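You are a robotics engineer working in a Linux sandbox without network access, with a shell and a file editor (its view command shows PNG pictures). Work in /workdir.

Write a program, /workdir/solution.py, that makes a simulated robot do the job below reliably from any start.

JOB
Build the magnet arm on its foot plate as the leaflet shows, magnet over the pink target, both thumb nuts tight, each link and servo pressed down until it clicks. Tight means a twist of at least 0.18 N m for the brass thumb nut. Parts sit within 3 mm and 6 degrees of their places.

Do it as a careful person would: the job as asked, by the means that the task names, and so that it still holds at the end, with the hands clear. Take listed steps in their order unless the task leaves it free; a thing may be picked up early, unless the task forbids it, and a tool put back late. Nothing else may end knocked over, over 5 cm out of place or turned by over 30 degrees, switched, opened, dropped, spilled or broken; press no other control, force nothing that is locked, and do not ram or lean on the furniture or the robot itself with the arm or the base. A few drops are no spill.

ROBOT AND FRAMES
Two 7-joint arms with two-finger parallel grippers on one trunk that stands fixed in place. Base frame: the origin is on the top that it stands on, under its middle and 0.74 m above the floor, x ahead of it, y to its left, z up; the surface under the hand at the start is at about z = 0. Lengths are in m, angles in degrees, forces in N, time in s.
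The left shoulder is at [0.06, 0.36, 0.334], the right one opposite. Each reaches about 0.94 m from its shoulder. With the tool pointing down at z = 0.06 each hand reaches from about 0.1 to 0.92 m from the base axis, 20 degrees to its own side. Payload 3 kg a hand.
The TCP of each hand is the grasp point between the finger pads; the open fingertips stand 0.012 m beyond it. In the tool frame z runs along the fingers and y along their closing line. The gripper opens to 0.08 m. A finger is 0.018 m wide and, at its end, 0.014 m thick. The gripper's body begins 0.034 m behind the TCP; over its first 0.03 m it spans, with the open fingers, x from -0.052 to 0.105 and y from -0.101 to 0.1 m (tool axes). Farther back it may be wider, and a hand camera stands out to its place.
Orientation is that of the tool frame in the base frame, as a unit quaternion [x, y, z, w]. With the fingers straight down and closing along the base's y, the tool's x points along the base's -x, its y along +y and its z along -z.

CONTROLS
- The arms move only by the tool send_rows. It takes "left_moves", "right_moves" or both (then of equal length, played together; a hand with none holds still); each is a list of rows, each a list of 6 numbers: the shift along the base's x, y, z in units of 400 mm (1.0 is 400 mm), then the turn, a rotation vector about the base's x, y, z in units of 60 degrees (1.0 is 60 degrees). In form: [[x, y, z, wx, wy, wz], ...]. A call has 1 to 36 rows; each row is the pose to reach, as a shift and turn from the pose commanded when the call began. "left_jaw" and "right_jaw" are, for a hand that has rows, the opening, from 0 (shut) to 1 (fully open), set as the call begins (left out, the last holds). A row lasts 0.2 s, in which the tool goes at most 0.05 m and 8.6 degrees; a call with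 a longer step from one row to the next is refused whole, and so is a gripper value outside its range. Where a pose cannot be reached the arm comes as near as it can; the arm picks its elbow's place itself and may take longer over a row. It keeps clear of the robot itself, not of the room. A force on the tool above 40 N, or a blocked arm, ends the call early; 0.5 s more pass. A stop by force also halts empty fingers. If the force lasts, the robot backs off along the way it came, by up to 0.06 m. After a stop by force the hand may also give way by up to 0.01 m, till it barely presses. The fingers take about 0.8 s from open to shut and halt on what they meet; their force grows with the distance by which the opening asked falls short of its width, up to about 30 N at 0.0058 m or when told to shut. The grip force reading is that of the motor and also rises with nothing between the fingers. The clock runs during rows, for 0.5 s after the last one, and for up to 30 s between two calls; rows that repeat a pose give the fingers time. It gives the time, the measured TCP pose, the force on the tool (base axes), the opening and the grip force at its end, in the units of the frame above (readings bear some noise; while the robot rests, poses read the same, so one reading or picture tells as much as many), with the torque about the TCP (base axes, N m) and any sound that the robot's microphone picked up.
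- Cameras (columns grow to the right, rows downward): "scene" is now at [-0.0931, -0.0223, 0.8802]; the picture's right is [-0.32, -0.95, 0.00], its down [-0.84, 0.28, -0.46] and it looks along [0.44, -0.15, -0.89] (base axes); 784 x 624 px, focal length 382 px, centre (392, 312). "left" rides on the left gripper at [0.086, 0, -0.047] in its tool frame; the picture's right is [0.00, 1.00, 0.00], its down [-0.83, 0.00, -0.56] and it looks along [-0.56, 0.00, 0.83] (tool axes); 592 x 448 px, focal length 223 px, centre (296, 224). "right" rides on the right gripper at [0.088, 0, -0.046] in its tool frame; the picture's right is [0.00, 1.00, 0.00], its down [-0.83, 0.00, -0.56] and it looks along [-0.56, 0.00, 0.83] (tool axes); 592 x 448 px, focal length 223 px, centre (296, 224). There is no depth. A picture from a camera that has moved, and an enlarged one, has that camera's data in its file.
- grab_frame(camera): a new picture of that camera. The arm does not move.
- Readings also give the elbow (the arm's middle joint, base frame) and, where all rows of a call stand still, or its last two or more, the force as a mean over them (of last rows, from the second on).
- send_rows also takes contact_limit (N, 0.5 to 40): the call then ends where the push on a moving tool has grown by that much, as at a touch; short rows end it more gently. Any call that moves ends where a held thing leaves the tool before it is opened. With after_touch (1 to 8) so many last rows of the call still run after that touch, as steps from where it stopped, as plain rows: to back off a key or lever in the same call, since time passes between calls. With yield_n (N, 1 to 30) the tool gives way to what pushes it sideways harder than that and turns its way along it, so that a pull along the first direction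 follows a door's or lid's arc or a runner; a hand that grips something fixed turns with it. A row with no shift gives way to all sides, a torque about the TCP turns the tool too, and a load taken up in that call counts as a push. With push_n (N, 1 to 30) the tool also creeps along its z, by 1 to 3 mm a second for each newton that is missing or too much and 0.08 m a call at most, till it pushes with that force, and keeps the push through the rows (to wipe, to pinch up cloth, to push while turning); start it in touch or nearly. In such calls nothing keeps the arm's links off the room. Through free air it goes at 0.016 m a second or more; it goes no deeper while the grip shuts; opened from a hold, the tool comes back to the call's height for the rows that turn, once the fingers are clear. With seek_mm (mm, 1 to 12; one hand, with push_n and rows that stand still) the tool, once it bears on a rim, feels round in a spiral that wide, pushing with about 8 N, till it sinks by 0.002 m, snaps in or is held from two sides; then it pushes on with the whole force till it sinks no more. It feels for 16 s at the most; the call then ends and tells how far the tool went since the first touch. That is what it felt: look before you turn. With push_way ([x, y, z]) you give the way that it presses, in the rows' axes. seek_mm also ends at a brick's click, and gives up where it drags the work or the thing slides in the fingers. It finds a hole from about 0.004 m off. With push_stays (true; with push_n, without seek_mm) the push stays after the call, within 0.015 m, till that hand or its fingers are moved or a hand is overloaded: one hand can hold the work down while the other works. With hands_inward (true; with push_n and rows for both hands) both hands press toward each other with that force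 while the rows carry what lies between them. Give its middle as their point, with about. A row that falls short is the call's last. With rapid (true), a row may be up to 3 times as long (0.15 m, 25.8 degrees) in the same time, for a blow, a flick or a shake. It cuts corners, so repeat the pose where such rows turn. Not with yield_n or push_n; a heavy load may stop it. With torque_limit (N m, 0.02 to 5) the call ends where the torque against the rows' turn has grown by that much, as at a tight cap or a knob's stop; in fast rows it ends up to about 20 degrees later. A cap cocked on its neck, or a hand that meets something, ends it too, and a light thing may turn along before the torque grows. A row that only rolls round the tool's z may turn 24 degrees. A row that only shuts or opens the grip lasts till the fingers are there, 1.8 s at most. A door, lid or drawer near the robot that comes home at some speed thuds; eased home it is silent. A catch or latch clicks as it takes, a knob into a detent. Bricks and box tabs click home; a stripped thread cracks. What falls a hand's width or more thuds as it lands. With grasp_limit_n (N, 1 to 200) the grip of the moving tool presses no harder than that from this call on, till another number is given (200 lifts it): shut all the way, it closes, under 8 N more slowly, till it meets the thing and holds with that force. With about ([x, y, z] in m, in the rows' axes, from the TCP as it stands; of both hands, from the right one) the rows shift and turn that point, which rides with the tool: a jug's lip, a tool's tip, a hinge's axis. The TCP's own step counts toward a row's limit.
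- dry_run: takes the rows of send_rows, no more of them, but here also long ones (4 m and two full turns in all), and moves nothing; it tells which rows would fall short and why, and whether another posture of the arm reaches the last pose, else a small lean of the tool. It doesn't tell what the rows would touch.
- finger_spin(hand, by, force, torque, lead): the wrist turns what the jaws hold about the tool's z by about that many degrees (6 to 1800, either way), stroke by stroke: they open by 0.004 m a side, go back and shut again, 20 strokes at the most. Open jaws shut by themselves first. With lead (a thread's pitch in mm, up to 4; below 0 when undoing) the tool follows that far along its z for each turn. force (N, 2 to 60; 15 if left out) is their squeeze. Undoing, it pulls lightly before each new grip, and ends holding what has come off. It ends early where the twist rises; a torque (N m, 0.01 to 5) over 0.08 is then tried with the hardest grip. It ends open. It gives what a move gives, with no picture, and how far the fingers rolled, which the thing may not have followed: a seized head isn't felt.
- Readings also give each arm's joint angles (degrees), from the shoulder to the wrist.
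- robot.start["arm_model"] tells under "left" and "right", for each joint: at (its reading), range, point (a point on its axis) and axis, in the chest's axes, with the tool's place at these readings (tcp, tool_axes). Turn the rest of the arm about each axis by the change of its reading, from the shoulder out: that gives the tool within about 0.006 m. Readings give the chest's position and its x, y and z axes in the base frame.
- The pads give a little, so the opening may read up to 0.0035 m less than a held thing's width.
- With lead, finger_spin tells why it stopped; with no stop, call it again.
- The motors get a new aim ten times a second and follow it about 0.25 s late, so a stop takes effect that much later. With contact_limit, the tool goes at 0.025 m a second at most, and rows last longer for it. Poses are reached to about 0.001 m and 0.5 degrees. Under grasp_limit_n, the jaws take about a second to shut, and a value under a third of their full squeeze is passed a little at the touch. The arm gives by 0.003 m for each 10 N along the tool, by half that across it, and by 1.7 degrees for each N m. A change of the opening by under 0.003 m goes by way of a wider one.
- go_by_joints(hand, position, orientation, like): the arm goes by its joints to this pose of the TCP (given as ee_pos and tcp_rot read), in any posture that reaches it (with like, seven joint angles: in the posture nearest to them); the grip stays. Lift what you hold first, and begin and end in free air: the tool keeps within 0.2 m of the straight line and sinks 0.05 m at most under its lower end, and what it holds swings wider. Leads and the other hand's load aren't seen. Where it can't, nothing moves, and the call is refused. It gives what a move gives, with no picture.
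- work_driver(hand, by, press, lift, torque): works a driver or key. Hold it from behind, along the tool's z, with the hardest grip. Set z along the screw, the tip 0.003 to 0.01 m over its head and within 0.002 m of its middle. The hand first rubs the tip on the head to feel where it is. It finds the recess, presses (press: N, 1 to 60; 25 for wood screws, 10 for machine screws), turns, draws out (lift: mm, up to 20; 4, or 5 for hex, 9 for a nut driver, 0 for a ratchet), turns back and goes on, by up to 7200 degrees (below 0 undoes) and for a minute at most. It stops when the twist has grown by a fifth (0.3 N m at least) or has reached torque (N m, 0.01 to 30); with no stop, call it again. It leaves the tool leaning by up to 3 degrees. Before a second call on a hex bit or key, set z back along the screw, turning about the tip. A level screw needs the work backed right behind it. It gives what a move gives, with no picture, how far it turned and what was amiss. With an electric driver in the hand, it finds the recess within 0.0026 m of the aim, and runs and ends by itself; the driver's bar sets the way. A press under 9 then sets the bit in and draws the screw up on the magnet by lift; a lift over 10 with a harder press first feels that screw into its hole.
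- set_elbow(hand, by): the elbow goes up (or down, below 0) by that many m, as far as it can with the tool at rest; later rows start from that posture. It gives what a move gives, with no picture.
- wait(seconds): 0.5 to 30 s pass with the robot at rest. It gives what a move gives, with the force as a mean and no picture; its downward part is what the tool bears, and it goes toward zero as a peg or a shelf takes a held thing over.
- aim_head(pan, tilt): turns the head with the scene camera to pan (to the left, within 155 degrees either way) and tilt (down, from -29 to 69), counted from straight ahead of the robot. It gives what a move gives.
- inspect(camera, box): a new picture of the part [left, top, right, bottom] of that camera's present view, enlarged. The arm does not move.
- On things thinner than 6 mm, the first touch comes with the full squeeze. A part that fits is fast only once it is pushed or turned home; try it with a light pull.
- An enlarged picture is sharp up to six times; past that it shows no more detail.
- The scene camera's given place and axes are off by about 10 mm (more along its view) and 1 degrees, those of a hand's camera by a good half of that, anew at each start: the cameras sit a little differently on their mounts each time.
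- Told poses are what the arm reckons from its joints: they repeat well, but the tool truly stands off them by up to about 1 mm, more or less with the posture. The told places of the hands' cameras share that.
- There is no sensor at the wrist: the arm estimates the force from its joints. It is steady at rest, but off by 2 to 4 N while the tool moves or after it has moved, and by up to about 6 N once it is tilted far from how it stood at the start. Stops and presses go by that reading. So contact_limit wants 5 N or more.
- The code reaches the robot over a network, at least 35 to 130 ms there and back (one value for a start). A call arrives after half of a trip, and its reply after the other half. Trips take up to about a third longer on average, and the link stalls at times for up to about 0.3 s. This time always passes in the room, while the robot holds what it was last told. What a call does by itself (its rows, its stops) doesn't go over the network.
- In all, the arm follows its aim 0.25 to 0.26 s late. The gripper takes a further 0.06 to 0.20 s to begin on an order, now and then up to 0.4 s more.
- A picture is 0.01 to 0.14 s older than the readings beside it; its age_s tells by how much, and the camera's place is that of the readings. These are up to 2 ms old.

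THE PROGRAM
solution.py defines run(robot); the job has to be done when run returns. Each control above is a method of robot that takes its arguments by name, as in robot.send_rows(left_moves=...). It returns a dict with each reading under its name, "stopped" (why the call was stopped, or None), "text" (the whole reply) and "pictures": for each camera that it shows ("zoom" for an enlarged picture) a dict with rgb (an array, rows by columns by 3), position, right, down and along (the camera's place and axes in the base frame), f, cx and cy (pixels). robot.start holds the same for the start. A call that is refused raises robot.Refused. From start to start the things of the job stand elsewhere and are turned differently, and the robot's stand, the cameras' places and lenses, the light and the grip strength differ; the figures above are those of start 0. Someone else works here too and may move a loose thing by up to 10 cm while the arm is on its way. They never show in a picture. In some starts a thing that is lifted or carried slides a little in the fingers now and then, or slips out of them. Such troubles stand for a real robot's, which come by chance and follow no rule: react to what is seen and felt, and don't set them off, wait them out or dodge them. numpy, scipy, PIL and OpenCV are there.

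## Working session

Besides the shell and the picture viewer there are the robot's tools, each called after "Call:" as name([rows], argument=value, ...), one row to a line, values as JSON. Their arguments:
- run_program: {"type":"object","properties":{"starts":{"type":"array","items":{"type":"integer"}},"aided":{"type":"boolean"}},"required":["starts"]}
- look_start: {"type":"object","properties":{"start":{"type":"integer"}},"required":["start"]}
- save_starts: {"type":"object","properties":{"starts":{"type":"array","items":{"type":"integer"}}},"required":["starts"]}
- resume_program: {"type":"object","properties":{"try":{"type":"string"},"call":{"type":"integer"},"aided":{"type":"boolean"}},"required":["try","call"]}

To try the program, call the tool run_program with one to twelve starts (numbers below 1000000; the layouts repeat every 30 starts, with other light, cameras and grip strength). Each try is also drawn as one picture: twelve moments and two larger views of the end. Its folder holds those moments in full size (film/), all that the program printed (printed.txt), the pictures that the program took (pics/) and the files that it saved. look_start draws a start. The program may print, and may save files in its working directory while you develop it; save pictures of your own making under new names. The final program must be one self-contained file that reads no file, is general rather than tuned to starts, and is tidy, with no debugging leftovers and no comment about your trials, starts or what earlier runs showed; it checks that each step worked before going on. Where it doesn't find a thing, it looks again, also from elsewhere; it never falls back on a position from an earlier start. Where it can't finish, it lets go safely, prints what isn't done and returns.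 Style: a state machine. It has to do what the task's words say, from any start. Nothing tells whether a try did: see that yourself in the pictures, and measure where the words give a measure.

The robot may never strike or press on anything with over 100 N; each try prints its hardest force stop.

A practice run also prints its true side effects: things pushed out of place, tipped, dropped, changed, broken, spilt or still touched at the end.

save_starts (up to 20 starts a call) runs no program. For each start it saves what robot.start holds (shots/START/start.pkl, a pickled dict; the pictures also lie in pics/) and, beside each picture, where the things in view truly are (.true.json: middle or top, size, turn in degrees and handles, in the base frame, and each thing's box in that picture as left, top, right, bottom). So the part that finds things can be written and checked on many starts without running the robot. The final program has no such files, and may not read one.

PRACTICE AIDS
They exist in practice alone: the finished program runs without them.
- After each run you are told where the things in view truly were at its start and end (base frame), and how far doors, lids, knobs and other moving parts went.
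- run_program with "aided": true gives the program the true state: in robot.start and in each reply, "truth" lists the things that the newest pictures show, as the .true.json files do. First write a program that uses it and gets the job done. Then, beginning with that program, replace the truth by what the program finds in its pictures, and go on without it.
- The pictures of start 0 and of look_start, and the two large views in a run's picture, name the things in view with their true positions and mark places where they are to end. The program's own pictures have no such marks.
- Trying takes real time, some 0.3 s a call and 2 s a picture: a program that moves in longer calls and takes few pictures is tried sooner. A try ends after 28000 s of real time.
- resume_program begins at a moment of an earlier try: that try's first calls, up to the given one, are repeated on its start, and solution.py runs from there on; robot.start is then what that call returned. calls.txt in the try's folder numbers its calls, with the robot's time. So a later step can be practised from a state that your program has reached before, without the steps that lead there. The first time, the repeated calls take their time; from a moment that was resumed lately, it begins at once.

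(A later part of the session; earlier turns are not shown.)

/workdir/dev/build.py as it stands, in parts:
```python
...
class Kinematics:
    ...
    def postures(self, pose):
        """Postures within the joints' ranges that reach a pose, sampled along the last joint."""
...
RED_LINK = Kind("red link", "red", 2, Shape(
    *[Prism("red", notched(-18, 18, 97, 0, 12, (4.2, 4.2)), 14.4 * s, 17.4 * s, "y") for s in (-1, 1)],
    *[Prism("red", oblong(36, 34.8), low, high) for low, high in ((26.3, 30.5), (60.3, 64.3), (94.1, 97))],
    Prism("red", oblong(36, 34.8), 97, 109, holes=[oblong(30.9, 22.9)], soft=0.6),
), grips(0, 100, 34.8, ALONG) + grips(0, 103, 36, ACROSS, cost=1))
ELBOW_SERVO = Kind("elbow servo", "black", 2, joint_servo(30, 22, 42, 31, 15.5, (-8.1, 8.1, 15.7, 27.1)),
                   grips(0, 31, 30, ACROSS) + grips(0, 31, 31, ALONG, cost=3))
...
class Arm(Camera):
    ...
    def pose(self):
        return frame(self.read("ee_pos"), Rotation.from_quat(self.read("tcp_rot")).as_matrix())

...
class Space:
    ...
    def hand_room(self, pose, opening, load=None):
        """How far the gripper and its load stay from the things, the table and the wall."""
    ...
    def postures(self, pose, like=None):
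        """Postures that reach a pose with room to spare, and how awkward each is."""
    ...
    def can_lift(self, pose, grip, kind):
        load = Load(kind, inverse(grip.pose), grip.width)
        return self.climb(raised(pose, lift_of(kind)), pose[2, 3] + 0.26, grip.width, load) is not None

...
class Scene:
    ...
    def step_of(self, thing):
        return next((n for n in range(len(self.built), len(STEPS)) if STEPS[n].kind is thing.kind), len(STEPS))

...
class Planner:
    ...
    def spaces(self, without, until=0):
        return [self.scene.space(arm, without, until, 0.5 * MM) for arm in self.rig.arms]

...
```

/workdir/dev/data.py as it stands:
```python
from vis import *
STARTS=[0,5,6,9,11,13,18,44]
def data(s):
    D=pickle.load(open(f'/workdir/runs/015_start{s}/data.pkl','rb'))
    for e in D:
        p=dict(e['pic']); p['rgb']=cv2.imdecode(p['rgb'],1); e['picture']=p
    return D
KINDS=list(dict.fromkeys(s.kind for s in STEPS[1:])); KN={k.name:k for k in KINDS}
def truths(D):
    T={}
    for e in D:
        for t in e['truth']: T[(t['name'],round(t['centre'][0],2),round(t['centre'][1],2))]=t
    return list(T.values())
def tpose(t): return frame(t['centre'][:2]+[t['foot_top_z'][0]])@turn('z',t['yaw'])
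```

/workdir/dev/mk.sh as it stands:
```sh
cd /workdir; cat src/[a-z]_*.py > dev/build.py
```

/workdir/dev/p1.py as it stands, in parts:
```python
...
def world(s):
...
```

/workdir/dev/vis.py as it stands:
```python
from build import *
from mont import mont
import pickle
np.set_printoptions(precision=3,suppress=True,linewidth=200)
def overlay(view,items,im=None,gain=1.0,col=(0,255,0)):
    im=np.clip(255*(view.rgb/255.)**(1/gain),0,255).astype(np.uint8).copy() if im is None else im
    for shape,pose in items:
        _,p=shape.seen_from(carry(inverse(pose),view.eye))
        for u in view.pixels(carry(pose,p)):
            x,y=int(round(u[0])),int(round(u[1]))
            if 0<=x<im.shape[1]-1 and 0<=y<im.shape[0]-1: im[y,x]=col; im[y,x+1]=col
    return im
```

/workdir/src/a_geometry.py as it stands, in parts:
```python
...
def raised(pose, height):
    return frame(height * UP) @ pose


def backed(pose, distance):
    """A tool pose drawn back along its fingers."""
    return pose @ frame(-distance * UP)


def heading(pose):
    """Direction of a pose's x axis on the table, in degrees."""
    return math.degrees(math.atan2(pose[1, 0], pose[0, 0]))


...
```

```bash
cd /workdir/src; cat l_job*
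```

```text
# ---------------------------------------------------------------- the job

PITCH = 0.8 * MM
TIGHT = 0.22


class State(Enum):
    SURVEY = auto()
    CALIBRATE = auto()
    SEARCH = auto()
    CHOOSE = auto()
    APPROACH = auto()
    GRASP = auto()
    ALIGN = auto()
    SET_DOWN = auto()
    INSERT = auto()
    PRESS = auto()
    TIGHTEN = auto()
    RELEASE = auto()
    RECOVER = auto()
    INSPECT = auto()
    GIVE_UP = auto()
    DONE = auto()


class Job:
    """The state machine. Each state is the method of that name and returns the next state."""

    PATIENCE = 15

    def __init__(self, robot):
        self.rig, self.scene = Rig(robot), Scene()
        self.finder, self.planner = Finder(self.rig, self.scene), Planner(self.rig, self.scene)
        self.uncalibrated, self.head_sighting, self.mapped = list(self.rig.arms), None, False
        self.plan, self.focus, self.plate_headings = None, np.zeros(3), {}
        self.troubles, self.last_trouble = Counter(), None
        self.clicks_before, self.tries = 0, 0

    def run(self, state=State.SURVEY):
        while state is not State.DONE:
            DEV[0].state(self, state)  #D
            try:
                state = getattr(self, state.name.lower())()
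            except Trouble as trouble:
                DEV[0].log("TROUBLE", trouble)  #D
                self.last_trouble = trouble
                self.troubles[len(self.scene.built)] += 1
                state = State.RECOVER if self.troubles[len(self.scene.built)] <= self.PATIENCE else State.GIVE_UP

    def free_space(self, arm, without=()):
        """Parks the other arm and gives the space that this one may move in."""
        self.scene.space(self.rig.other(arm)).park()
        return self.scene.space(arm, without)

    def park_both(self):
        for arm in self.rig.arms:
            self.scene.space(arm).park()

    # ---- getting to know the table

    def survey(self):
        """Takes the arms out of the head's view and finds the leaflets, the wall and the foot plate."""
        head = self.rig.head
        for arm in self.rig.arms:
            if not arm.parked:
                arm.glide(raised(arm.pose, 0.08))
        self.park_both()
        head.aim((0, -15, 15)[self.troubles[0] % 3], 62)
        self.finder.landmarks(head.lens)
        for strip in self.finder.strips(-0.1):
            found = self.finder.identify(head, self.finder.ground(head, strip), PLATE)
            if found:
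                view, fit = found
                self.head_sighting = Sighting(view.told, inverse(view.pose) @ fit.pose, fit.weight)
                place = view.eye + (fit.pose[:3, 3] - view.eye) * view.eye[2] / (view.eye[2] - fit.pose[2, 3])
                self.scene.built = [Thing(PLATE, level(frame(place, fit.pose[:3, :3])))]
                return State.CALIBRATE
        raise Trouble("the foot plate is not to be seen")

    def calibrate(self):
        """Finds how a hand's camera sits on its mount, from pictures of the plate while the wrist turns."""
        arm, plate = self.uncalibrated[0], self.scene.built[0]
        space, sightings, guess = self.free_space(arm), [], plate.pose
        along = 0.05 + SIDES[arm.name] * (0.02 + 0.02 * (self.troubles[1] % 3))
        for farther, wrist in ((0.09, -45), (0, -45), (0, 75), (0, -165)):
            spot = carry(guess, (along + SIDES[arm.name] * farther, 0, 0.16))
            joints = space.nearest_posture(tool_down(spot, 180), PARKED)
            if joints is None:
                continue
            joints[6] = wrist
            space.travel(arm.kinematics.forward(joints)[1][0], joints)
            view = arm.look(plate.corners, 0.02)
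            for shifts in [(0, 0)], product((-0.015, 0, 0.015), (-0.012, 0.012)):
                fit = best_fit(view, PLATE, [plate.pose @ frame((x, y, 0)) for x, y in shifts], 0.012,
                               lambda pose: stiffness(pose, (15, 15, 15), (2, 2, 3)), arm.blinkers())
                if fit.score > 0.62:
                    break
            DEV[0].found(arm, view, PLATE, fit)  #D
            if fit.score > 0.55:
                sightings.append(Sighting(view.told, inverse(view.pose) @ fit.pose, fit.weight))
                first = len(self.uncalibrated) == len(self.rig.arms)
                arm.correction, plate.pose = reconcile(sightings, guess, 0.015 if first else 0.004)
        if len(sightings) < 3:
            raise Trouble(f"the {arm.name} camera does not show the foot plate well")
        self.uncalibrated.remove(arm)
        self.plate_headings[arm] = heading(plate.pose)
        if self.uncalibrated:
            return State.CALIBRATE
        head = self.rig.head
        head.correction = reconcile([self.head_sighting], plate.pose, 0.0005)[0]
        self.park_both()
        self.finder.landmarks(head.look())
        self.focus = plate.middle
        return State.SEARCH

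    def look_out(self, spot, facing):
        """Brings a hand's camera over the table to look at a spot, and returns that arm or None."""
        options = []
        for space in self.planner.spaces(()):
            for yaw in facing + np.arange(-150, 181, 30):
                pose = tool_down(spot + 0.38 * UP, yaw) @ frame((0.14, 0, 0))
                joints, cost = space.postures(pose)
                if len(joints) and space.hand_room(pose, 0.08) > 0.03:
                    options.append((cost.min() + abs(yaw - facing) / 12, space, pose, joints[cost.argmin()]))
        if not options:
            return None
        _, space, pose, joints = min(options, key=lambda option: option[0])
        self.free_space(space.arm).travel(pose, joints)
        space.arm.jaws(0.08)
        return space.arm

    def views(self):
        """Cameras with their pictures of the table: first the head's, then the hands' from more and more places."""
        self.park_both()
        for strip in self.finder.strips(self.focus[1]):
            yield self.rig.head, strip
        spots = [np.array([x, y, 0]) for x in (0.14, 0.36) for y in np.arange(self.scene.wall + 0.14, 0.5, 0.22)]
        rounds = [(self.focus * (0, 1, 0) + (0.3, 0.13 * side, 0), 25 * side) for side in SIDES.values()]
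        rounds += [(spot, facing) for facing in (0, 180) for spot in sorted(spots, key=lambda s: math.dist(s, self.focus))]
        for spot, facing in rounds:
            arm = self.look_out(spot, facing)
            if arm:
                yield arm, arm.look()

    def search(self):
        """Looks until all parts are found. The first time it also maps what else stands on the table."""
        if self.scene.missing() or not self.mapped:
            hand_views = 0
            for camera, view in self.views():
                self.finder.scan(camera, view)
                hand_views += camera is not self.rig.head
                if not self.scene.missing() and (self.mapped or hand_views >= 2):
                    break
        if not self.mapped:
            self.finder.map_clutter()
            self.mapped = True
        return State.CHOOSE

    # ---- moving one part

    def choose(self):
        if len(self.scene.built) == len(STEPS):
            return State.INSPECT
        self.plan = None
        self.plan, self.tries = self.planner.next_plan(), 0
        self.focus = self.plan.thing.middle
        DEV[0].plan(self.plan)  #D
        return State.APPROACH

    def pick_access(self, space):
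        pose = self.plan.thing.pose @ self.plan.grip.pose
        access = space.access(pose, backed(pose, APPROACH), self.plan.grip.opening)
        if not access:
            raise Trouble(f"there is no room to grasp the {self.plan.thing.kind.name}")
        return pose, access

    def locate(self, view, reach, turns=(0,)):
        """Measures the planned thing's pose anew."""
        thing = self.plan.thing
        fit = self.finder.refit(self.plan.arm, view, thing, reach, turns)
        DEV[0].found(self.plan.arm, view, thing.kind, fit)  #D
        if fit.score < 0.4:
            self.scene.forget(thing)
            raise Trouble(f"the {thing.kind.name} is not where it was")
        thing.pose = fit.pose

    def approach(self):
        """Brings the open hand over the thing, making sure that it and its neighbours are still there."""
        arm, thing, grip = self.plan.arm, self.plan.thing, self.plan.grip
        self.free_space(arm)
        pose, access = self.pick_access(self.scene.space(arm, [thing]))
        arm.jaws(grip.opening)
        self.scene.space(arm).travel(backed(pose, APPROACH), access.joints)
        known = len(self.scene.loose)
        self.finder.drop_the_moved(arm, arm.look())
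        if len(self.scene.loose) < known:
            raise Trouble("something on the table has been moved")
        turns = {CORE: (0, 30), NUT: (0,), COIL: (0,)}.get(thing.kind, range(0, 360 // thing.kind.folds, 90))
        self.locate(arm.look(thing.corners, 0.015), 0.006, turns)
        if gap(pose, thing.pose @ grip.pose)[1] > 20:
            return State.CHOOSE
        pose, _ = self.pick_access(self.scene.space(arm, [thing]))
        arm.glide(backed(pose, 0.04), 0.1)
        self.locate(arm.look(thing.corners, 0.008), 0.003)
        return State.GRASP

    def grasp(self):
        arm, thing, grip = self.plan.arm, self.plan.thing, self.plan.grip
        pose = thing.pose @ grip.pose
        arm.glide(backed(pose, 0.032), 0.1)
        arm.shift(arm.way_to(pose), 0.025, contact_limit=9)
        DEV[0].pose("down", arm, pose)  #D
        self.scene.forget(thing)
        if gap(arm.pose, pose)[0] > 3 * MM:
            raise Trouble(f"the fingers met something over the {thing.kind.name}")
        arm.jaws(0)
        DEV[0].pose("shut", arm, pose, grip.width)  #D
        if not -2.5 * MM < arm.width - grip.width < 1.5 * MM:
            raise Trouble(f"the fingers did not close well on the {thing.kind.name}")
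        arm.load = Load(thing.kind, inverse(grip.pose), grip.width)
        arm.shift(lift_of(thing.kind) * UP, 0.06)
        return State.ALIGN

    def sight_line(self, space, pose):
        """The tool pose over the goal, and its posture, from which the camera sees most of the seat."""
        arm, step, options = self.plan.arm, self.plan.step, []
        for x, y in ((0, 0), (-25, 0), (0, 35), (0, -35), (-25, 35), (-25, -35))[:6 if step else 1]:
            look = raised(pose, self.plan.hover)
            look[:2, 3] += (pose[:2, :2] @ (x, y)) * MM
            access = space.access(pose, look, arm.width)
            if access and space.hand_room(look, arm.width, arm.load) > 5 * MM:
                seen = 1.0
                if step:
                    parent, eye = self.scene.built[step.on], (look @ arm.mount)[:3, 3]
                    points = carry(parent.pose, parent.shape.seen_from(carry(inverse(parent.pose), eye), 3)[1])
                    points = points[np.linalg.norm(points - self.mouth, axis=1) < 0.05]
                    blockers = arm.blinkers(look) + [Thing(arm.load.kind, look @ arm.load.pose)]
                    seen = 1 - hidden_by(blockers, points, eye).mean()
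                options.append((access.cost / 50 + math.hypot(x, y) / 500 - seen, look, access.joints))
        if not options:
            raise Trouble(f"the {arm.name} hand cannot reach the goal with this grip")
        DEV[0].log("sight", [round(o[0], 2) for o in options])  #D
        return min(options, key=lambda option: option[0])[1:]

    @property
    def mouth(self):
        """Where the held part's foot stands when it first meets its seat."""
        return self.plan.goal[:3, 3] + self.plan.step.depth * MM * UP

    def measure_load(self, view):
        """Measures how the part lies in the fingers, also if it has slid or swung between the pads."""
        arm, kind = self.plan.arm, self.plan.arm.load.kind

        def fit_with(swings, reach, slide, swing):
            spread = np.array([0.4, swing, 0.5])
            if kind is NUT:
                spread = np.maximum(spread, 6 * np.abs(arm.load.pose[:3, 2]))
            guesses = [arm.pose @ turn("y", angle) @ arm.load.pose for angle in swings]
            return best_fit(view, kind, guesses, reach, lambda pose: stiffness(
                pose, (slide, 1, slide), spread, arm.pose[:3, :3], kind.folds == 360), arm.blinkers())

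        fit = fit_with([0], 0.003, 1.5, 0.4)
        for enough, *search in (0.8, [0], 0.004, 4, 4), (0.55, [0, -10, 10, -22, 22], 0.01, 8, 8):
            if fit.score < enough:
                slid = fit_with(*search)
                fit = slid if slid.score > fit.score + 0.05 else fit
        DEV[0].found(arm, view, kind, fit, moved=untwist(inverse(arm.pose) @ fit.pose @ inverse(arm.load.pose)) * 1000)  #D
        if fit.score < 0.35:
            raise Trouble(f"the {kind.name} is not to be made out in the hand")
        arm.load.pose = inverse(arm.pose) @ fit.pose

    def measure_built(self, arm, view, thing, reach=0.003):
        """The fit of a part that should stand in its seat."""
        spin = {NUT: 8, CORE: 8}.get(thing.kind, 1.2)
        prior = partial(stiffness, shift=(2, 2, 1.5), tilt=(0.3, 0.3, spin), spinless=thing.kind is COIL)
        fit = best_fit(view, thing.kind, [thing.pose], reach, prior, self.finder.blockers(arm, thing))
        DEV[0].found(arm, view, thing.kind, fit, moved=untwist(inverse(thing.pose) @ fit.pose) * 1000)  #D
        return fit

    def measure_seat(self, view):
        """Measures the part that the held one goes onto, and moves the goal with it. On the upright of the arm
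        the joints' play is used to keep the arm pointing along the plate."""
        arm, step = self.plan.arm, self.plan.step
        parent = self.scene.built[step.on]
        fit = self.measure_built(arm, view, parent)
        if fit.score < 0.35:
            raise Trouble(f"the {parent.kind.name} is not to be made out")
        pose = level(fit.pose)
        if step.finish is Finish.CLICK and parent.kind is not YELLOW_LINK:
            pose = pose @ turn("z", np.clip((self.plate_headings[arm] - heading(pose) + 90) % 180 - 90, -0.5, 0.5))
        self.plan.goal = min(step.kind.alike(pose @ step.seat), key=lambda seat: gap(seat, self.plan.goal)[1])

    def tool_at_goal(self):
        return self.plan.goal @ inverse(self.plan.arm.load.pose)

    def align(self):
        """Carries the part over its goal and measures both in one picture."""
        arm, step = self.plan.arm, self.plan.step
        space = self.scene.space(arm)
        self.tries += 1
        space.travel(*self.sight_line(space, self.tool_at_goal()))
        points = arm.held.corners
        if step:
            near = self.scene.built[step.on].corners
            points = np.r_[points, near[np.linalg.norm(near - self.mouth, axis=1) < 0.075]]
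        view = arm.look(points, 0.01)
        self.measure_load(view)
        if not step:
            return State.SET_DOWN
        self.measure_seat(view)
        return State.INSERT

    def let_go(self):
        arm = self.plan.arm
        arm.load = None
        arm.jaws(self.plan.grip.opening)
        arm.glide(backed(arm.pose, 0.05), 0.08)

    def set_down(self):
        arm, pose = self.plan.arm, self.tool_at_goal()
        arm.glide(raised(pose, 0.012), 0.08)
        arm.shift(arm.way_to(raised(pose, -2 * MM)), 0.015, contact_limit=6)
        DEV[0].pose("set", arm, pose)  #D
        thing = Thing(arm.load.kind, frame(arm.held.pose[:3, 3] * (1, 1, 0)) @ turn("z", heading(arm.held.pose)))
        if arm.held.pose[2, 3] > 4 * MM:
            raise Trouble(f"the {thing.kind.name} met something over the table")
        self.let_go()
        self.scene.loose.append(thing)
        self.plan.thing = thing
        self.locate(arm.look(thing.corners, 0.01), 0.004)
        return State.CHOOSE

    def height(self):
        """How far the held part still stands over its goal."""
        return self.plan.arm.held.pose[2, 3] - self.plan.goal[2, 3]

    def insert(self):
        """Lowers the part into its seat, feeling for the way in where it bears on the rim."""
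        arm, step = self.plan.arm, self.plan.step
        depth = step.depth * MM
        arm.glide(raised(self.tool_at_goal(), self.plan.hover), 0.1)
        arm.glide(raised(self.tool_at_goal(), depth + 0.008), 0.08)
        self.measure_load(arm.look(arm.held.corners, 0.008))
        over = raised(self.tool_at_goal(), depth + 0.003)
        arm.glide(over, 0.05)
        arm.trim(over, arm.load.pose[:3, 3])
        DEV[0].seat("over", self)  #D
        self.clicks_before = self.rig.clicks
        stopped = arm.shift(-0.009 * UP, 0.008, contact_limit=6)
        DEV[0].seat("mouth", self)  #D
        if stopped and self.height() > depth - 2.5 * MM:
            arm.stay(2, push_n=8, seek_mm=3, push_way=[0, 0, -1])
            DEV[0].seat("seek", self)  #D
            if self.height() > depth - 2.5 * MM:
                raise Trouble(f"the {step.kind.name} does not find its way in")
        if step.finish is Finish.TIGHTEN:
            return State.TIGHTEN
        if self.height() > MM:
            arm.shift(-(self.height() + 3 * MM) * UP, 0.02, contact_limit=6)
            DEV[0].seat("slide", self)  #D
        return State.PRESS

    def clicked(self):
        return self.rig.clicks > self.clicks_before

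    def press(self):
        """Presses the part home. Where no click is heard, a light pull tells whether it is fast all the same."""
        arm, step = self.plan.arm, self.plan.step
        if step.finish is Finish.CLICK:
            for share in (0.4, 0.7, 1):
                if not self.clicked():
                    arm.stay(6, push_n=share * step.force, push_way=[0, 0, -1])
                    DEV[0].seat(f"push{share}", self)  #D
            if not self.clicked() and (self.height() > 2 * MM or not arm.shift(6 * MM * UP, 0.005, contact_limit=5)):
                raise Trouble(f"the {step.kind.name} does not click")
        elif self.height() > 1.5 * MM or step.kind is BASE_SERVO:
            arm.stay(8, push_n=step.force, push_way=[0, 0, -1])
            DEV[0].seat("push", self)  #D
            if self.height() > 2.5 * MM:
                raise Trouble(f"the {step.kind.name} does not go all the way in")
        return State.RELEASE

    def tighten(self):
        """Screws the nut down with strokes of the wrist, until it holds the twist again with a fresh grip."""
        arm, grip, kinematics = self.plan.arm, self.plan.grip, self.plan.arm.kinematics
        arm.load, centre, bitten = None, arm.pose[:3, 3], False
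        seated = (self.plan.goal @ grip.pose)[2, 3]
        for _ in range(20):
            if bitten and "torque" in arm.roll(20, 1.5, torque_limit=TIGHT):
                DEV[0].pose("tight", arm, arm.pose)  #D
                return State.RELEASE
            wrist = arm.joints[6]
            bitten = "torque" in arm.roll(max(10, wrist - kinematics.low[6] - 25), sink=0.7 * MM, torque_limit=TIGHT)
            centre[2] = max(seated, centre[2] - PITCH * (wrist - arm.joints[6]) / 360)
            DEV[0].pose("stroke", arm, tool_down(centre, heading(arm.pose)), wrist - arm.joints[6], arm.joints)  #D
            arm.jaws(grip.width + 5 * MM)
            arm.roll(min(-10, arm.joints[6] - kinematics.high[6] + 25))
            arm.glide(tool_down(centre, heading(arm.pose)), 0.05)
            arm.jaws(0)
            if abs(arm.width - grip.width) > 2.5 * MM:
                raise Trouble("the fingers have lost the nut")
        raise Trouble("the nut does not get tight")

    def release(self):
        """Lets go and looks whether the part sits in its seat."""
        arm, step = self.plan.arm, self.plan.step
        thing = Thing(step.kind, arm.held.pose if step.kind is CORE else self.plan.goal)
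        self.let_go()
        fit = self.measure_built(arm, arm.look(thing.corners, 0.01), thing)
        if fit.score < 0.35 or gap(fit.pose, self.plan.goal)[0] > 3 * MM:
            DEV[0].log("TROUBLE", "release check")  #D
        self.scene.built.append(Thing(step.kind, self.scene.seat(len(self.scene.built))))
        return State.CHOOSE

    # ---- trouble, and the end

    def recover(self):
        """Backs out of whatever went wrong and goes on from where things stand."""
        plan = self.plan
        if plan and plan.arm.load:
            if math.dist(plan.arm.held.pose[:2, 3], plan.goal[:2, 3]) < 0.02 and self.height() < plan.hover:
                plan.arm.shift((plan.hover - self.height()) * UP, 0.04)
            if self.tries >= 3:
                self.planner.dislike(plan)
                self.plan, self.tries = replace(plan, goal=plan.thing.pose, step=None), 0
            return State.ALIGN
        if plan:
            self.plan = None
            self.planner.dislike(plan)
            if not plan.arm.parked:
                plan.arm.jaws(max(plan.arm.width, plan.grip.opening))
                plan.arm.shift(plan.arm.way_to(backed(plan.arm.pose, 0.05)), 0.08)
        if not self.scene.built:
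            return State.SURVEY
        return State.CALIBRATE if self.uncalibrated else State.SEARCH

    def inspect(self):
        self.park_both()
        print("The magnet arm is built.")
        return State.DONE

    def give_up(self):
        print(f"Stopped because {self.last_trouble}.")
        print("Not done: " + ", ".join(step.kind.name for step in STEPS[max(1, len(self.scene.built)):]))
        return State.DONE


def run(robot):
    Job(robot).run()
```

```bash
cd /workdir/dev; cat dbg.py p1.py p2.py ed.py lg.sh ov.py rep.py
```

```text
from build import *
import build, pickle, time, traceback, os, zlib, io, resource
np.set_printoptions(precision=2,suppress=True,linewidth=220)
NAMED={}
for k,v in vars(build).items():
    if isinstance(v,Kind):
        NAMED[k]=v; NAMED[k+'.shape']=v.shape
        for i,g in enumerate(v.grips): NAMED[f'{k}.{i}']=g
for i,s in enumerate(STEPS): NAMED[f'step{i}']=s
IDS={id(v):k for k,v in NAMED.items()}
def dumps(job):
    class P(pickle.Pickler):
        def persistent_id(s,o):
            if o is job.rig.robot: return 'robot'
            if isinstance(o,np.ndarray) and o.ndim==3 and o.shape[0]>200 and o.shape[2]==3: return 'none'
            return IDS.get(id(o))
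    b=io.BytesIO(); P(b).dump(job); return zlib.compress(b.getvalue(),1)
def loads(data,robot):
    class U(pickle.Unpickler):
        def persistent_load(s,k): return robot if k=='robot' else None if k=='none' else NAMED[k]
    return U(io.BytesIO(zlib.decompress(data))).load()
def overlay(view,items,im=None,col=(0,255,0)):
    im=view.rgb.copy() if im is None else im
    for shape,pose in items:
        _,p=shape.seen_from(carry(inverse(pose),view.eye),2)
        u=np.round(view.pixels(carry(pose,p))).astype(int); u=u[view.shows(u,1)]
        im[u[:,1],u[:,0]]=col; im[u[:,1],u[:,0]+1]=col
    return im
def fmt(x):
    if isinstance(x,(float,np.floating)): return f'{x:.3g}'
    if isinstance(x,np.ndarray): return np.array2string(x,precision=3 if np.abs(x).max(initial=0)<1 else 1,separator=',').replace(' ','')
    if isinstance(x,(list,tuple)): return '['+','.join(map(fmt,x))+']'
    return str(x)
class Log(Debug):
    def __init__(s,robot,n=0,stop=None):
        s.f=open('log.txt','w'); s.n=n; s.truth=robot.start.get('truth') or []; s.r=robot.start; s.stop=stop; s.job=None; s.k=0; s.short=[]; s.cpu=time.process_time()
        os.makedirs('ck',exist_ok=True); os.makedirs('ov',exist_ok=True); s.rec=open('rec.pkl','wb'); s.save(0,'start',{},robot.start)
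    def save(s,n,control,args,reply):
        if reply: reply=dict(reply,pictures={k:{a:b for a,b in v.items() if a!='rgb'} for k,v in (reply.get('pictures') or {}).items()})
        pickle.dump((n,control,args,reply),s.rec); s.rec.flush()
    def log(s,*a):
        print(f"{s.n} {s.r['clock']:.0f}s",*map(fmt,a),file=s.f,flush=True)
        if a[0]=='TROUBLE': s.short.append(f'[{s.n} {a[1]}]')
    def call(s,control,args,reply):
        s.n+=1; s.save(s.n,control,args,reply)
        if reply is None: return s.log('  refused',control)
        if 'clock' in reply: s.r=reply
        if reply.get('truth') and reply.get('pictures'): s.truth=reply['truth']
        notes=[l for l in reply['text'].splitlines() if l.startswith('heard') or control in('finger_spin',) and ('roll' in l or 'turn' in l)]
        if reply.get('stopped') or notes: s.log('  ',control,{k:v for k,v in args.items() if 'moves' not in k and k not in('position','like','orientation')},reply.get('stopped'),*notes)
    def true(s,name,centre):
        T=s.truth['things'] if isinstance(s.truth,dict) else s.truth
        T=[t for t in T if t['name']==name]
        return min(T,key=lambda t:math.dist(t['centre'],centre)) if T else None
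    def found(s,camera,view,kind,fit,**k):
        real={CORE_IN_BLOCK:BLOCK}.get(kind,kind); c=carry(fit.pose,real.shape.middle); t=s.true('drilled wood block' if real is BLOCK else kind.name,c); e=''
        if t:
            w=360/min(kind.folds,12); e=f"err {fmt((c-t['centre'])*1000)} yaw {(heading(fit.pose)-t['yaw']+w/2)%w-w/2:.1f}"+(f" truetilt {t['tilt']}" if t['tilt'] else '')
        s.k+=1; name=f"{s.n:04d}_{s.k%10}_{kind.name.split()[0]}"
        s.log(' fit',camera.name,kind.name,f'score {fit.score:.2f} n{fit.count} px/mm {view.scale(c)/1000:.1f} at',c,f'{heading(fit.pose):.1f} tilt {math.degrees(math.acos(np.clip(fit.pose[2,2],-1,1))):.1f}',e,*[f'{a} {fmt(b)}' for a,b in k.items()])
        if 'neighbour' not in k or fit.score<.45: cv2.imwrite(f'ov/{name}.jpg',overlay(view,[(kind.shape,fit.pose)])[:,:,::-1],[1,92])
    def state(s,job,state):
        s.job=job; now=time.process_time(); s.log('==',state.name,f'(cpu {now-s.cpu:.1f})' if now-s.cpu>1.5 else '')
        open(f'ck/{s.n}_{state.name}.z','wb').write(dumps(job)); s.cpu=time.process_time()
        if s.stop and s.stop(job,state): raise SystemExit
    def plan(s,p):
        g=p.grip; t=f"{'' if p.step else 'MOVE '}{p.thing.kind.name} {p.arm.name} grip {p.thing.kind.grips.index(g) if g in p.thing.kind.grips else '?'} yaw {heading(g.pose):.0f} lean {math.degrees(math.asin(np.clip(g.pose[2,0],-1,1))):.0f} cost {p.cost:.1f}"
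        s.log('PLAN',t,'from',p.thing.pose[:2,3],'to',p.goal[:3,3]); s.short.append(('' if p.step else 'MOVE-')+p.thing.kind.name.split()[0])
    def force(s,arm):
        return 'F '+fmt(arm.read('ft_force'))+' T '+fmt(arm.read('wrist_torque'))+f' w {arm.width*1000:.1f}'
    def pose(s,tag,arm,pose,*a):
        s.log('  ',tag,'off',(arm.pose[:3,3]-pose[:3,3])*1000,f'{gap(arm.pose,pose)[1]:.1f}deg',s.force(arm),*a)
    def seat(s,tag,job):
        arm,g=job.plan.arm,job.plan.goal; h=arm.held.pose; six=untwist(inverse(g)@h)
        s.log('  ',tag,'off',(h[:3,3]-g[:3,3])*1000,'rot',np.degrees(six[3:]),s.force(arm))
def drive(robot,stop=None,resume=None,patch=None):
    n=int(os.path.basename(resume).split('_')[0]) if resume else 0
    L=DEV[0]=Log(robot,n,stop)
    try:
        if resume:
            job=loads(open(resume,'rb').read(),robot); job.rig.readings=robot.start if 'clock' in robot.start else job.rig.readings
            if patch: patch(job)
            job.run(State[os.path.basename(resume).split('_',1)[1][:-2]])
        else: Job(robot).run()
    except SystemExit: pass
    except Exception: traceback.print_exc(limit=-3,file=sys.stdout); traceback.print_exc(file=L.f)
    print(' '.join(L.short)[-900:],f"| built {len(L.job.scene.built)-1} t {L.r['clock']:.0f} calls {L.n} cpu {time.process_time():.0f} mem {resource.getrusage(0).ru_maxrss//1000}")
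import sys
from data import *
import json,sys,time
from multiprocessing import Pool
def truth(s):
    T={}
    for c in ('scene','left','right'):
        for t in json.load(open(f'/workdir/shots/{s}/pics/000_{c}.true.json'))['things']: T[(t['name'],tuple(t['centre']))]=t
    if s in STARTS: return truths(data(s))
    return list(T.values())
class Fake:
    class Refused(Exception): pass
    def __init__(s,st): s.start=dict(st); s.r=dict(st,stopped=None,text=''); s.n=0
    def put(s,h,T,j): s.r=dict(s.r); s.r[h+'_ee_pos']=T[:3,3]; s.r[h+'_tcp_rot']=Rotation.from_matrix(T[:3,:3]).as_quat(); s.r[h+'_joint angles']=j; return s.r
    def go_by_joints(s,hand,position,orientation,like): s.n+=1; return s.put(hand,frame(position,Rotation.from_quat(orientation).as_matrix()),np.array(like))
    def send_rows(s,**k):
        for a in s.rig.arms:
            if a.name+'_moves' in k:
                w=np.array(k[a.name+'_moves'][-1])*np.repeat([.4,math.pi/3],3); T=a.pose; T=frame(T[:3,3]+w[:3],Rotation.from_rotvec(w[3:]).as_matrix()@T[:3,:3]); J=a.kinematics.postures(T)
                if not len(J): raise s.Refused('unreachable')
                s.put(a.name,T,J[np.abs(J-a.joints).max(1).argmin()])
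                if a.name+'_jaw' in k: s.r[a.name+'_grip_width']=k[a.name+'_jaw']*.08
        return s.r
def world(s):
    R=Fake(pickle.load(open(f'/workdir/shots/{s}/start.pkl','rb'))); j=Job(R); R.rig=j.rig; sc=j.scene; T=truth(s)
    for a in j.rig.arms: a.glide(raised(a.pose,.08))
    j.park_both()
    ly=[t for t in T if t['name']=='magnet arm leaflet'][0]['centre'][1]; ty=pickle.load(open('ty.pkl','rb'))[s]
    sc.built=[Thing(PLATE,frame([.355,ty,0])@turn('z',-90))]; sc.wall=ty-.61; sc.bare[:]=(Ground.X[:,None]>0.0)&(Ground.X[:,None]<.6)&(Ground.Y>sc.wall)&(Ground.Y<.5)
    for t in T:
        if t['name'] in KN: sc.loose.append(Thing(KN[t['name']],tpose(t)))
        elif 'wood' in t['name']: sc.loose.append(Thing(BLOCK,tpose(t)))
        elif 'leaflet' in t['name']: sc.leaflets.append(Thing(CARD,tpose(t)@frame([0,-.0965,0])))

    return j,R
OFF=.168
def one(s):
    j,R=world(s); sc=j.scene; out=[]; t0=time.process_time(); fails=0
    while len(sc.built)<len(STEPS):
        n=len(sc.built)
        if STEPS[n].kind in sc.missing() and not any(t.kind is STEPS[n].kind for t in sc.loose): sc.built.append(Thing(STEPS[n].kind,sc.seat(n))); out.append('-'); continue
        p=None
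        try:
            j.choose(); p=j.plan; a,th,g=p.arm,p.thing,p.grip
            j.free_space(a); pose,acc=j.pick_access(sc.space(a,[th])); a.jaws(g.opening); sc.space(a).travel(backed(pose,APPROACH),acc.joints); a.glide(pose)
            a.jaws(g.width); sc.forget(th); a.load=Load(th.kind,inverse(g.pose),g.width); a.shift(lift_of(th.kind)*UP); sp=sc.space(a); sp.travel(*j.sight_line(sp,j.tool_at_goal())); a.glide(j.tool_at_goal()); j.let_go()
            (sc.built if p.step else sc.loose).append(Thing(th.kind,p.goal))
            lean=round(math.degrees(math.acos(min(1,-g.pose[2,2]))))
            out.append(f"{'' if p.step else 'MOVE'}{th.kind.name.split()[0][:4]}:{a.name[0]}{p.cost:.0f}"+(f'/{lean}' if lean else ''))
        except Trouble as e:
            out.append(f'[{STEPS[n].kind.name}: {e}]'); fails+=1
            if p:
                j.planner.dislike(p); p.arm.load=None
                if p.thing not in sc.loose: sc.loose.append(p.thing)
                p.arm.shift(.05*UP)
            if not p or fails>6:
                sc.forget([t for t in sc.loose if t.kind is STEPS[n].kind][0]); sc.built.append(Thing(STEPS[n].kind,sc.seat(n)))
        if len(out)>30: break
    return f'{s} {time.process_time()-t0:.0f}s hops {R.n} '+' '.join(out)
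if __name__=='__main__':
    if sys.argv[1:]==['off']:
        C=pickle.load(open('cams.pkl','rb'))
        for s in STARTS: print(C[s]['plate'][:2,3],C[s]['plate'][1,3]-[t for t in truths(data(s)) if t['name']=='magnet arm leaflet'][0]['centre'][1])
    else:
      with Pool(2) as p:
        for r in p.imap(one,[int(a) for a in sys.argv[1:]] or range(20)): print(r,flush=True)
from p1 import *
def why(s,kind):
    j,R=world(s); sc=j.scene; th=[t for t in sc.loose if t.kind is kind][0]; n=sc.step_of(th); print('==',s,kind.name,th.pose[:2,3],round(heading(th.pose)),'tower',sc.built[0].pose[1,3],'cost now/later',j.planner.pick_cost(th),j.planner.pick_cost(th,n))
    print('  near',[(o.kind.name[:9],o.middle[:2].round(2).tolist()) for o in sc.loose if o is not th and math.dist(o.middle,th.middle)<.15 and sc.step_of(o)>n])
    sp=j.planner.spaces([th],n); row=[]
    for g in kind.grips:
        T=th.pose@g.pose; lean=round(math.degrees(math.asin(g.pose[2,0])))
        if abs(lean)>30: continue
        f=lambda a:'-' if a is None else round(a.cost)
        row.append(f"y{round(heading(g.pose))}/{lean}: room {sp[0].hand_room(T,g.opening)*1000:.0f} n{[len(x.postures(T)[0]) for x in sp]}of{[len(x.kinematics.postures(T)) for x in sp]} pick{[f(x.access(T,backed(T,.09),g.opening)) for x in sp]} put{[f(x.access(U@g.pose,raised(U@g.pose,hover_over(STEPS[n])),g.opening)) for x in sp for U in kind.alike(sc.seat(n))[:2]]}".replace("'","").replace(', ',','))
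    print('  '+'\n  '.join(row))
if __name__=='__main__':
    for s,k in ((0,YELLOW_LINK),(1,BRACKET),(2,YELLOW_LINK),(6,YELLOW_LINK),(8,BRACKET),(11,BRACKET),(12,YELLOW_LINK),(17,BRACKET),(6,RED_LINK)): why(s,k)
def sub(p,a,b):
    p='/workdir/src/'+p; s=open(p).read(); assert s.count(a)==1,(p,s.count(a),a); open(p,'w').write(s.replace(a,b))
def between(p,a,b,new):
    """replace from the start of a up to (not including) b"""
    p='/workdir/src/'+p; s=open(p).read(); assert s.count(a)==1,(p,s.count(a),a); i=s.index(a); k=s.index(b,i) if b else len(s); open(p,'w').write(s[:i]+new+s[k:])
# lg.sh run from to
awk -v a=${2:-0} -v b=${3:-99999} '$1>=a && $1<=b' /workdir/runs/$1/log.txt | grep -v "neighbour\| top \|reconcile\|== \(GRASP\|ALIGN\|INSERT\|PRESS\|RELEASE\|CHOOSE\|APPROACH\|RECOVER\|TIGHTEN\)\| sight " | sed -e 's/; the commanded pose now lies.*got//' -e 's/the force on the tool changed by as much as was asked/TOUCH/' -e 's/ at \[[^]]*\] [-0-9.]* / /' -e 's/stopped in row/row/' -e 's/ px.mm / x/' -e 's/ score / /' -e 's/   */ /g' -e 's/brass thumb //' -e 's/ magnet / /' -e "s/'//g" | cut -c1-${4:-210}
import sys,glob,cv2
from mont import mont
fs=[f for a in sys.argv[3:] for f in sorted(glob.glob(f"/workdir/runs/{a.split(':')[0]}/ov/{int(a.split(':')[1]):04d}_*{(a.split(':')+[''])[2]}*.jpg"))]
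mont([cv2.imread(f)[:,:,::-1] for f in fs],int(sys.argv[1]),scale=float(sys.argv[2]),labels=[f.split('/')[-1][:-4] for f in fs])
"""replay recorded replies offline: job,state=replay(run, 'ck name')"""
from dbg import *
import glob,json
from mont import mont
class Done(BaseException): pass
class Replay:
    class Refused(Exception): pass
    def __init__(s,run,n):
        s.run=run; s.rec={}; f=open(f'{run}/rec.pkl','rb')
        try:
            while True: r=pickle.load(f); s.rec[r[0]]=r
        except EOFError: pass
        files=sorted(glob.glob(f'{run}/pics/*.png'),key=lambda p:int(os.path.basename(p).split('_')[0])); s.files={}; want=[(k,c) for k,r in sorted(s.rec.items()) if k>min(s.rec) and r[3] for c in r[3]['pictures']]
        s.files=dict(zip(want[::-1],files[::-1]))
        s.n=n; s.start=s.reply(min(s.rec))
    def reply(s,n):
        r=s.rec[n][3]
        if r is None: raise s.Refused('recorded')
        r=dict(r); r['pictures']={k:dict(v) for k,v in r['pictures'].items()}
        for k,v in r['pictures'].items():
            g=s.files.get((n,k)) or f'{s.run}/pics/000_{k}.png'
            v['rgb']=cv2.imread(g)[:,:,::-1].copy() if os.path.exists(g) else None
        return r
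    def __getattr__(s,control):
        def f(**k):
            s.n+=1
            if s.n not in s.rec or s.rec[s.n][1]!=control: raise Done(f'{s.n} wanted {control} {k}')
            return s.reply(s.n)
        return f
class Show(Log):
    def __init__(s,robot,n):
        s.f=sys.stdout; s.n=n; s.truth=[]; s.r={'clock':0}; s.short=[]; s.k=0; s.fits=[]
    def save(s,*a): pass
    def state(s,job,state): s.log('==',state.name)
    def found(s,camera,view,kind,fit,**k):
        s.fits.append((view,kind,fit)); os.makedirs('/tmp/w/ov',exist_ok=True); d=os.getcwd(); os.chdir('/tmp/w'); Log.found(s,camera,view,kind,fit,**k); os.chdir(d)
def load(run,ck,show=True):
    run='/workdir/runs/'+run; n=int(ck.split('_')[0]); R=Replay(run,n)
    if show: DEV[0]=Show(R,n)
    return loads(open(f'{run}/ck/{ck}.z','rb').read(),R)
```

```bash
cd /workdir/dev; export OMP_NUM_THREADS=1 OPENBLAS_NUM_THREADS=1; sh mk.sh; cat p3.py p4.py; cat > p5.py <<'E'
from p1 import *
def why(s,kind):
    j,R=world(s); sc=j.scene; th=[t for t in sc.loose if t.kind is kind][0]; n=sc.step_of(th); print('==',s,kind.name,th.pose[:2,3],round(heading(th.pose)))
    sp=j.planner.spaces([th],0)[1]
    for g in kind.grips:
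        T=th.pose@g.pose; lean=round(math.degrees(math.asin(g.pose[2,0])))
        r=[round(sp.hand_room(backed(T,d),g.opening)*1000) for d in (0,.02,.05,.09)]
        if max(r[0],-99)<-8: continue
        print(round(heading(g.pose)),lean,r,[(len(sp.postures(backed(T,d))[0]),len(sp.kinematics.postures(backed(T,d)))) for d in (0,.05,.09)],'vert',[round(sp.hand_room(raised(T,d),g.opening)*1000) for d in (.02,.05,.09)],[(len(sp.postures(raised(T,d))[0]),len(sp.kinematics.postures(raised(T,d)))) for d in (.05,.09)], sp.can_lift(T,g,kind))
why(2,ELBOW_SERVO); why(6,RED_LINK)
E
python -B p5.py
```

```text
from f4 import *
ims=[]
for s,i,h in ((0,5,'left'),(0,12,'right'),(13,12,'right'),(5,0,'right')):
    D=data(s); e=D[i]; v=View(e['picture'],C[s][e['cam']]); z=4 if i else 3
    c=v.pixels(np.array([.06,.36 if h=='left' else -.36,.1])); x0,y0=int(np.clip(c[0]-80,0,v.size[0]-160)),int(np.clip(c[1]-80,0,v.size[1]-160))
    im=cv2.resize(v.rgb[y0:y0+160,x0:x0+160],None,fx=4,fy=4,interpolation=cv2.INTER_CUBIC)
    for zz,r in ((0,.08),(.04,.075),(.08,.068),(.14,.056),(.2,.056)):
        P=np.c_[ring(r,.06,.36 if h=='left' else -.36,60),np.full(60,zz)]
        for u in (v.pixels(P)-(x0,y0)+.5)*4: cv2.circle(im,(int(u[0]),int(u[1])),1,(0,255,0),-1)
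    ims.append(im)
mont(ims,2,scale=.9)
from vis import *
ims=[]
for rgb,pose,f,c,T in pickle.load(open('../runs/017_start3/g.pkl','rb')):
    v=View.__new__(View); v.pose,v.f,v.centre=pose,f,c; im=rgb.copy()
    B=gripper_boxes(.08)
    for lo,hi in np.r_[B,B*(1,-1,1)]:
        C=np.array([[(lo,hi)[i][0],(lo,hi)[j][1],(lo,hi)[k][2]] for i,j,k in np.ndindex(2,2,2)]); U=v.pixels(carry(T,C))
        for a in range(8):
            for b in (1,2,4):
                if a&b==0: cv2.line(im,tuple(int(x) for x in U[a]),tuple(int(x) for x in U[a|b]),(0,255,0),1)
    ims.append(np.hstack([rgb,im])); print(carry(inverse(T),v.eye))
mont(ims,1,scale=.85)
== 2 elbow servo [ 0.19  -0.303] -114
-90 45 [-4, 7, 16, 10] [(33, 106), (0, 115), (42, 122)] vert [-3, 2, 5] [(18, 76), (10, 64)] True
180 -30 [-2, 7, 24, 48] [(38, 61), (0, 16), (6, 34)] vert [-2, 4, 5] [(0, 0), (0, 0)] True
0 45 [-3, 10, 28, 51] [(68, 103), (69, 114), (71, 121)] vert [-1, 3, 3] [(34, 96), (14, 79)] True
== 6 red link [ 0.201 -0.43 ] 77
-90 0 [1, 1, 1, 1] [(0, 82), (0, 46), (0, 0)] vert [1, 1, 1] [(0, 46), (0, 0)] True
-90 -15 [11, 10, 8, 5] [(9, 44), (0, 0), (0, 0)] vert [11, 11, 11] [(0, 0), (0, 0)] True
-90 -30 [6, 4, 0, -4] [(0, 18), (0, 76), (19, 80)] vert [6, 6, 6] [(0, 24), (0, 41)] True
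90 45 [6, 3, -1, -8] [(37, 121), (48, 124), (45, 128)] vert [6, 6, 6] [(40, 123), (42, 126)] True
-90 -45 [3, 0, -5, -11] [(24, 89), (18, 92), (13, 96)] vert [3, 3, 3] [(20, 91), (21, 94)] True
```

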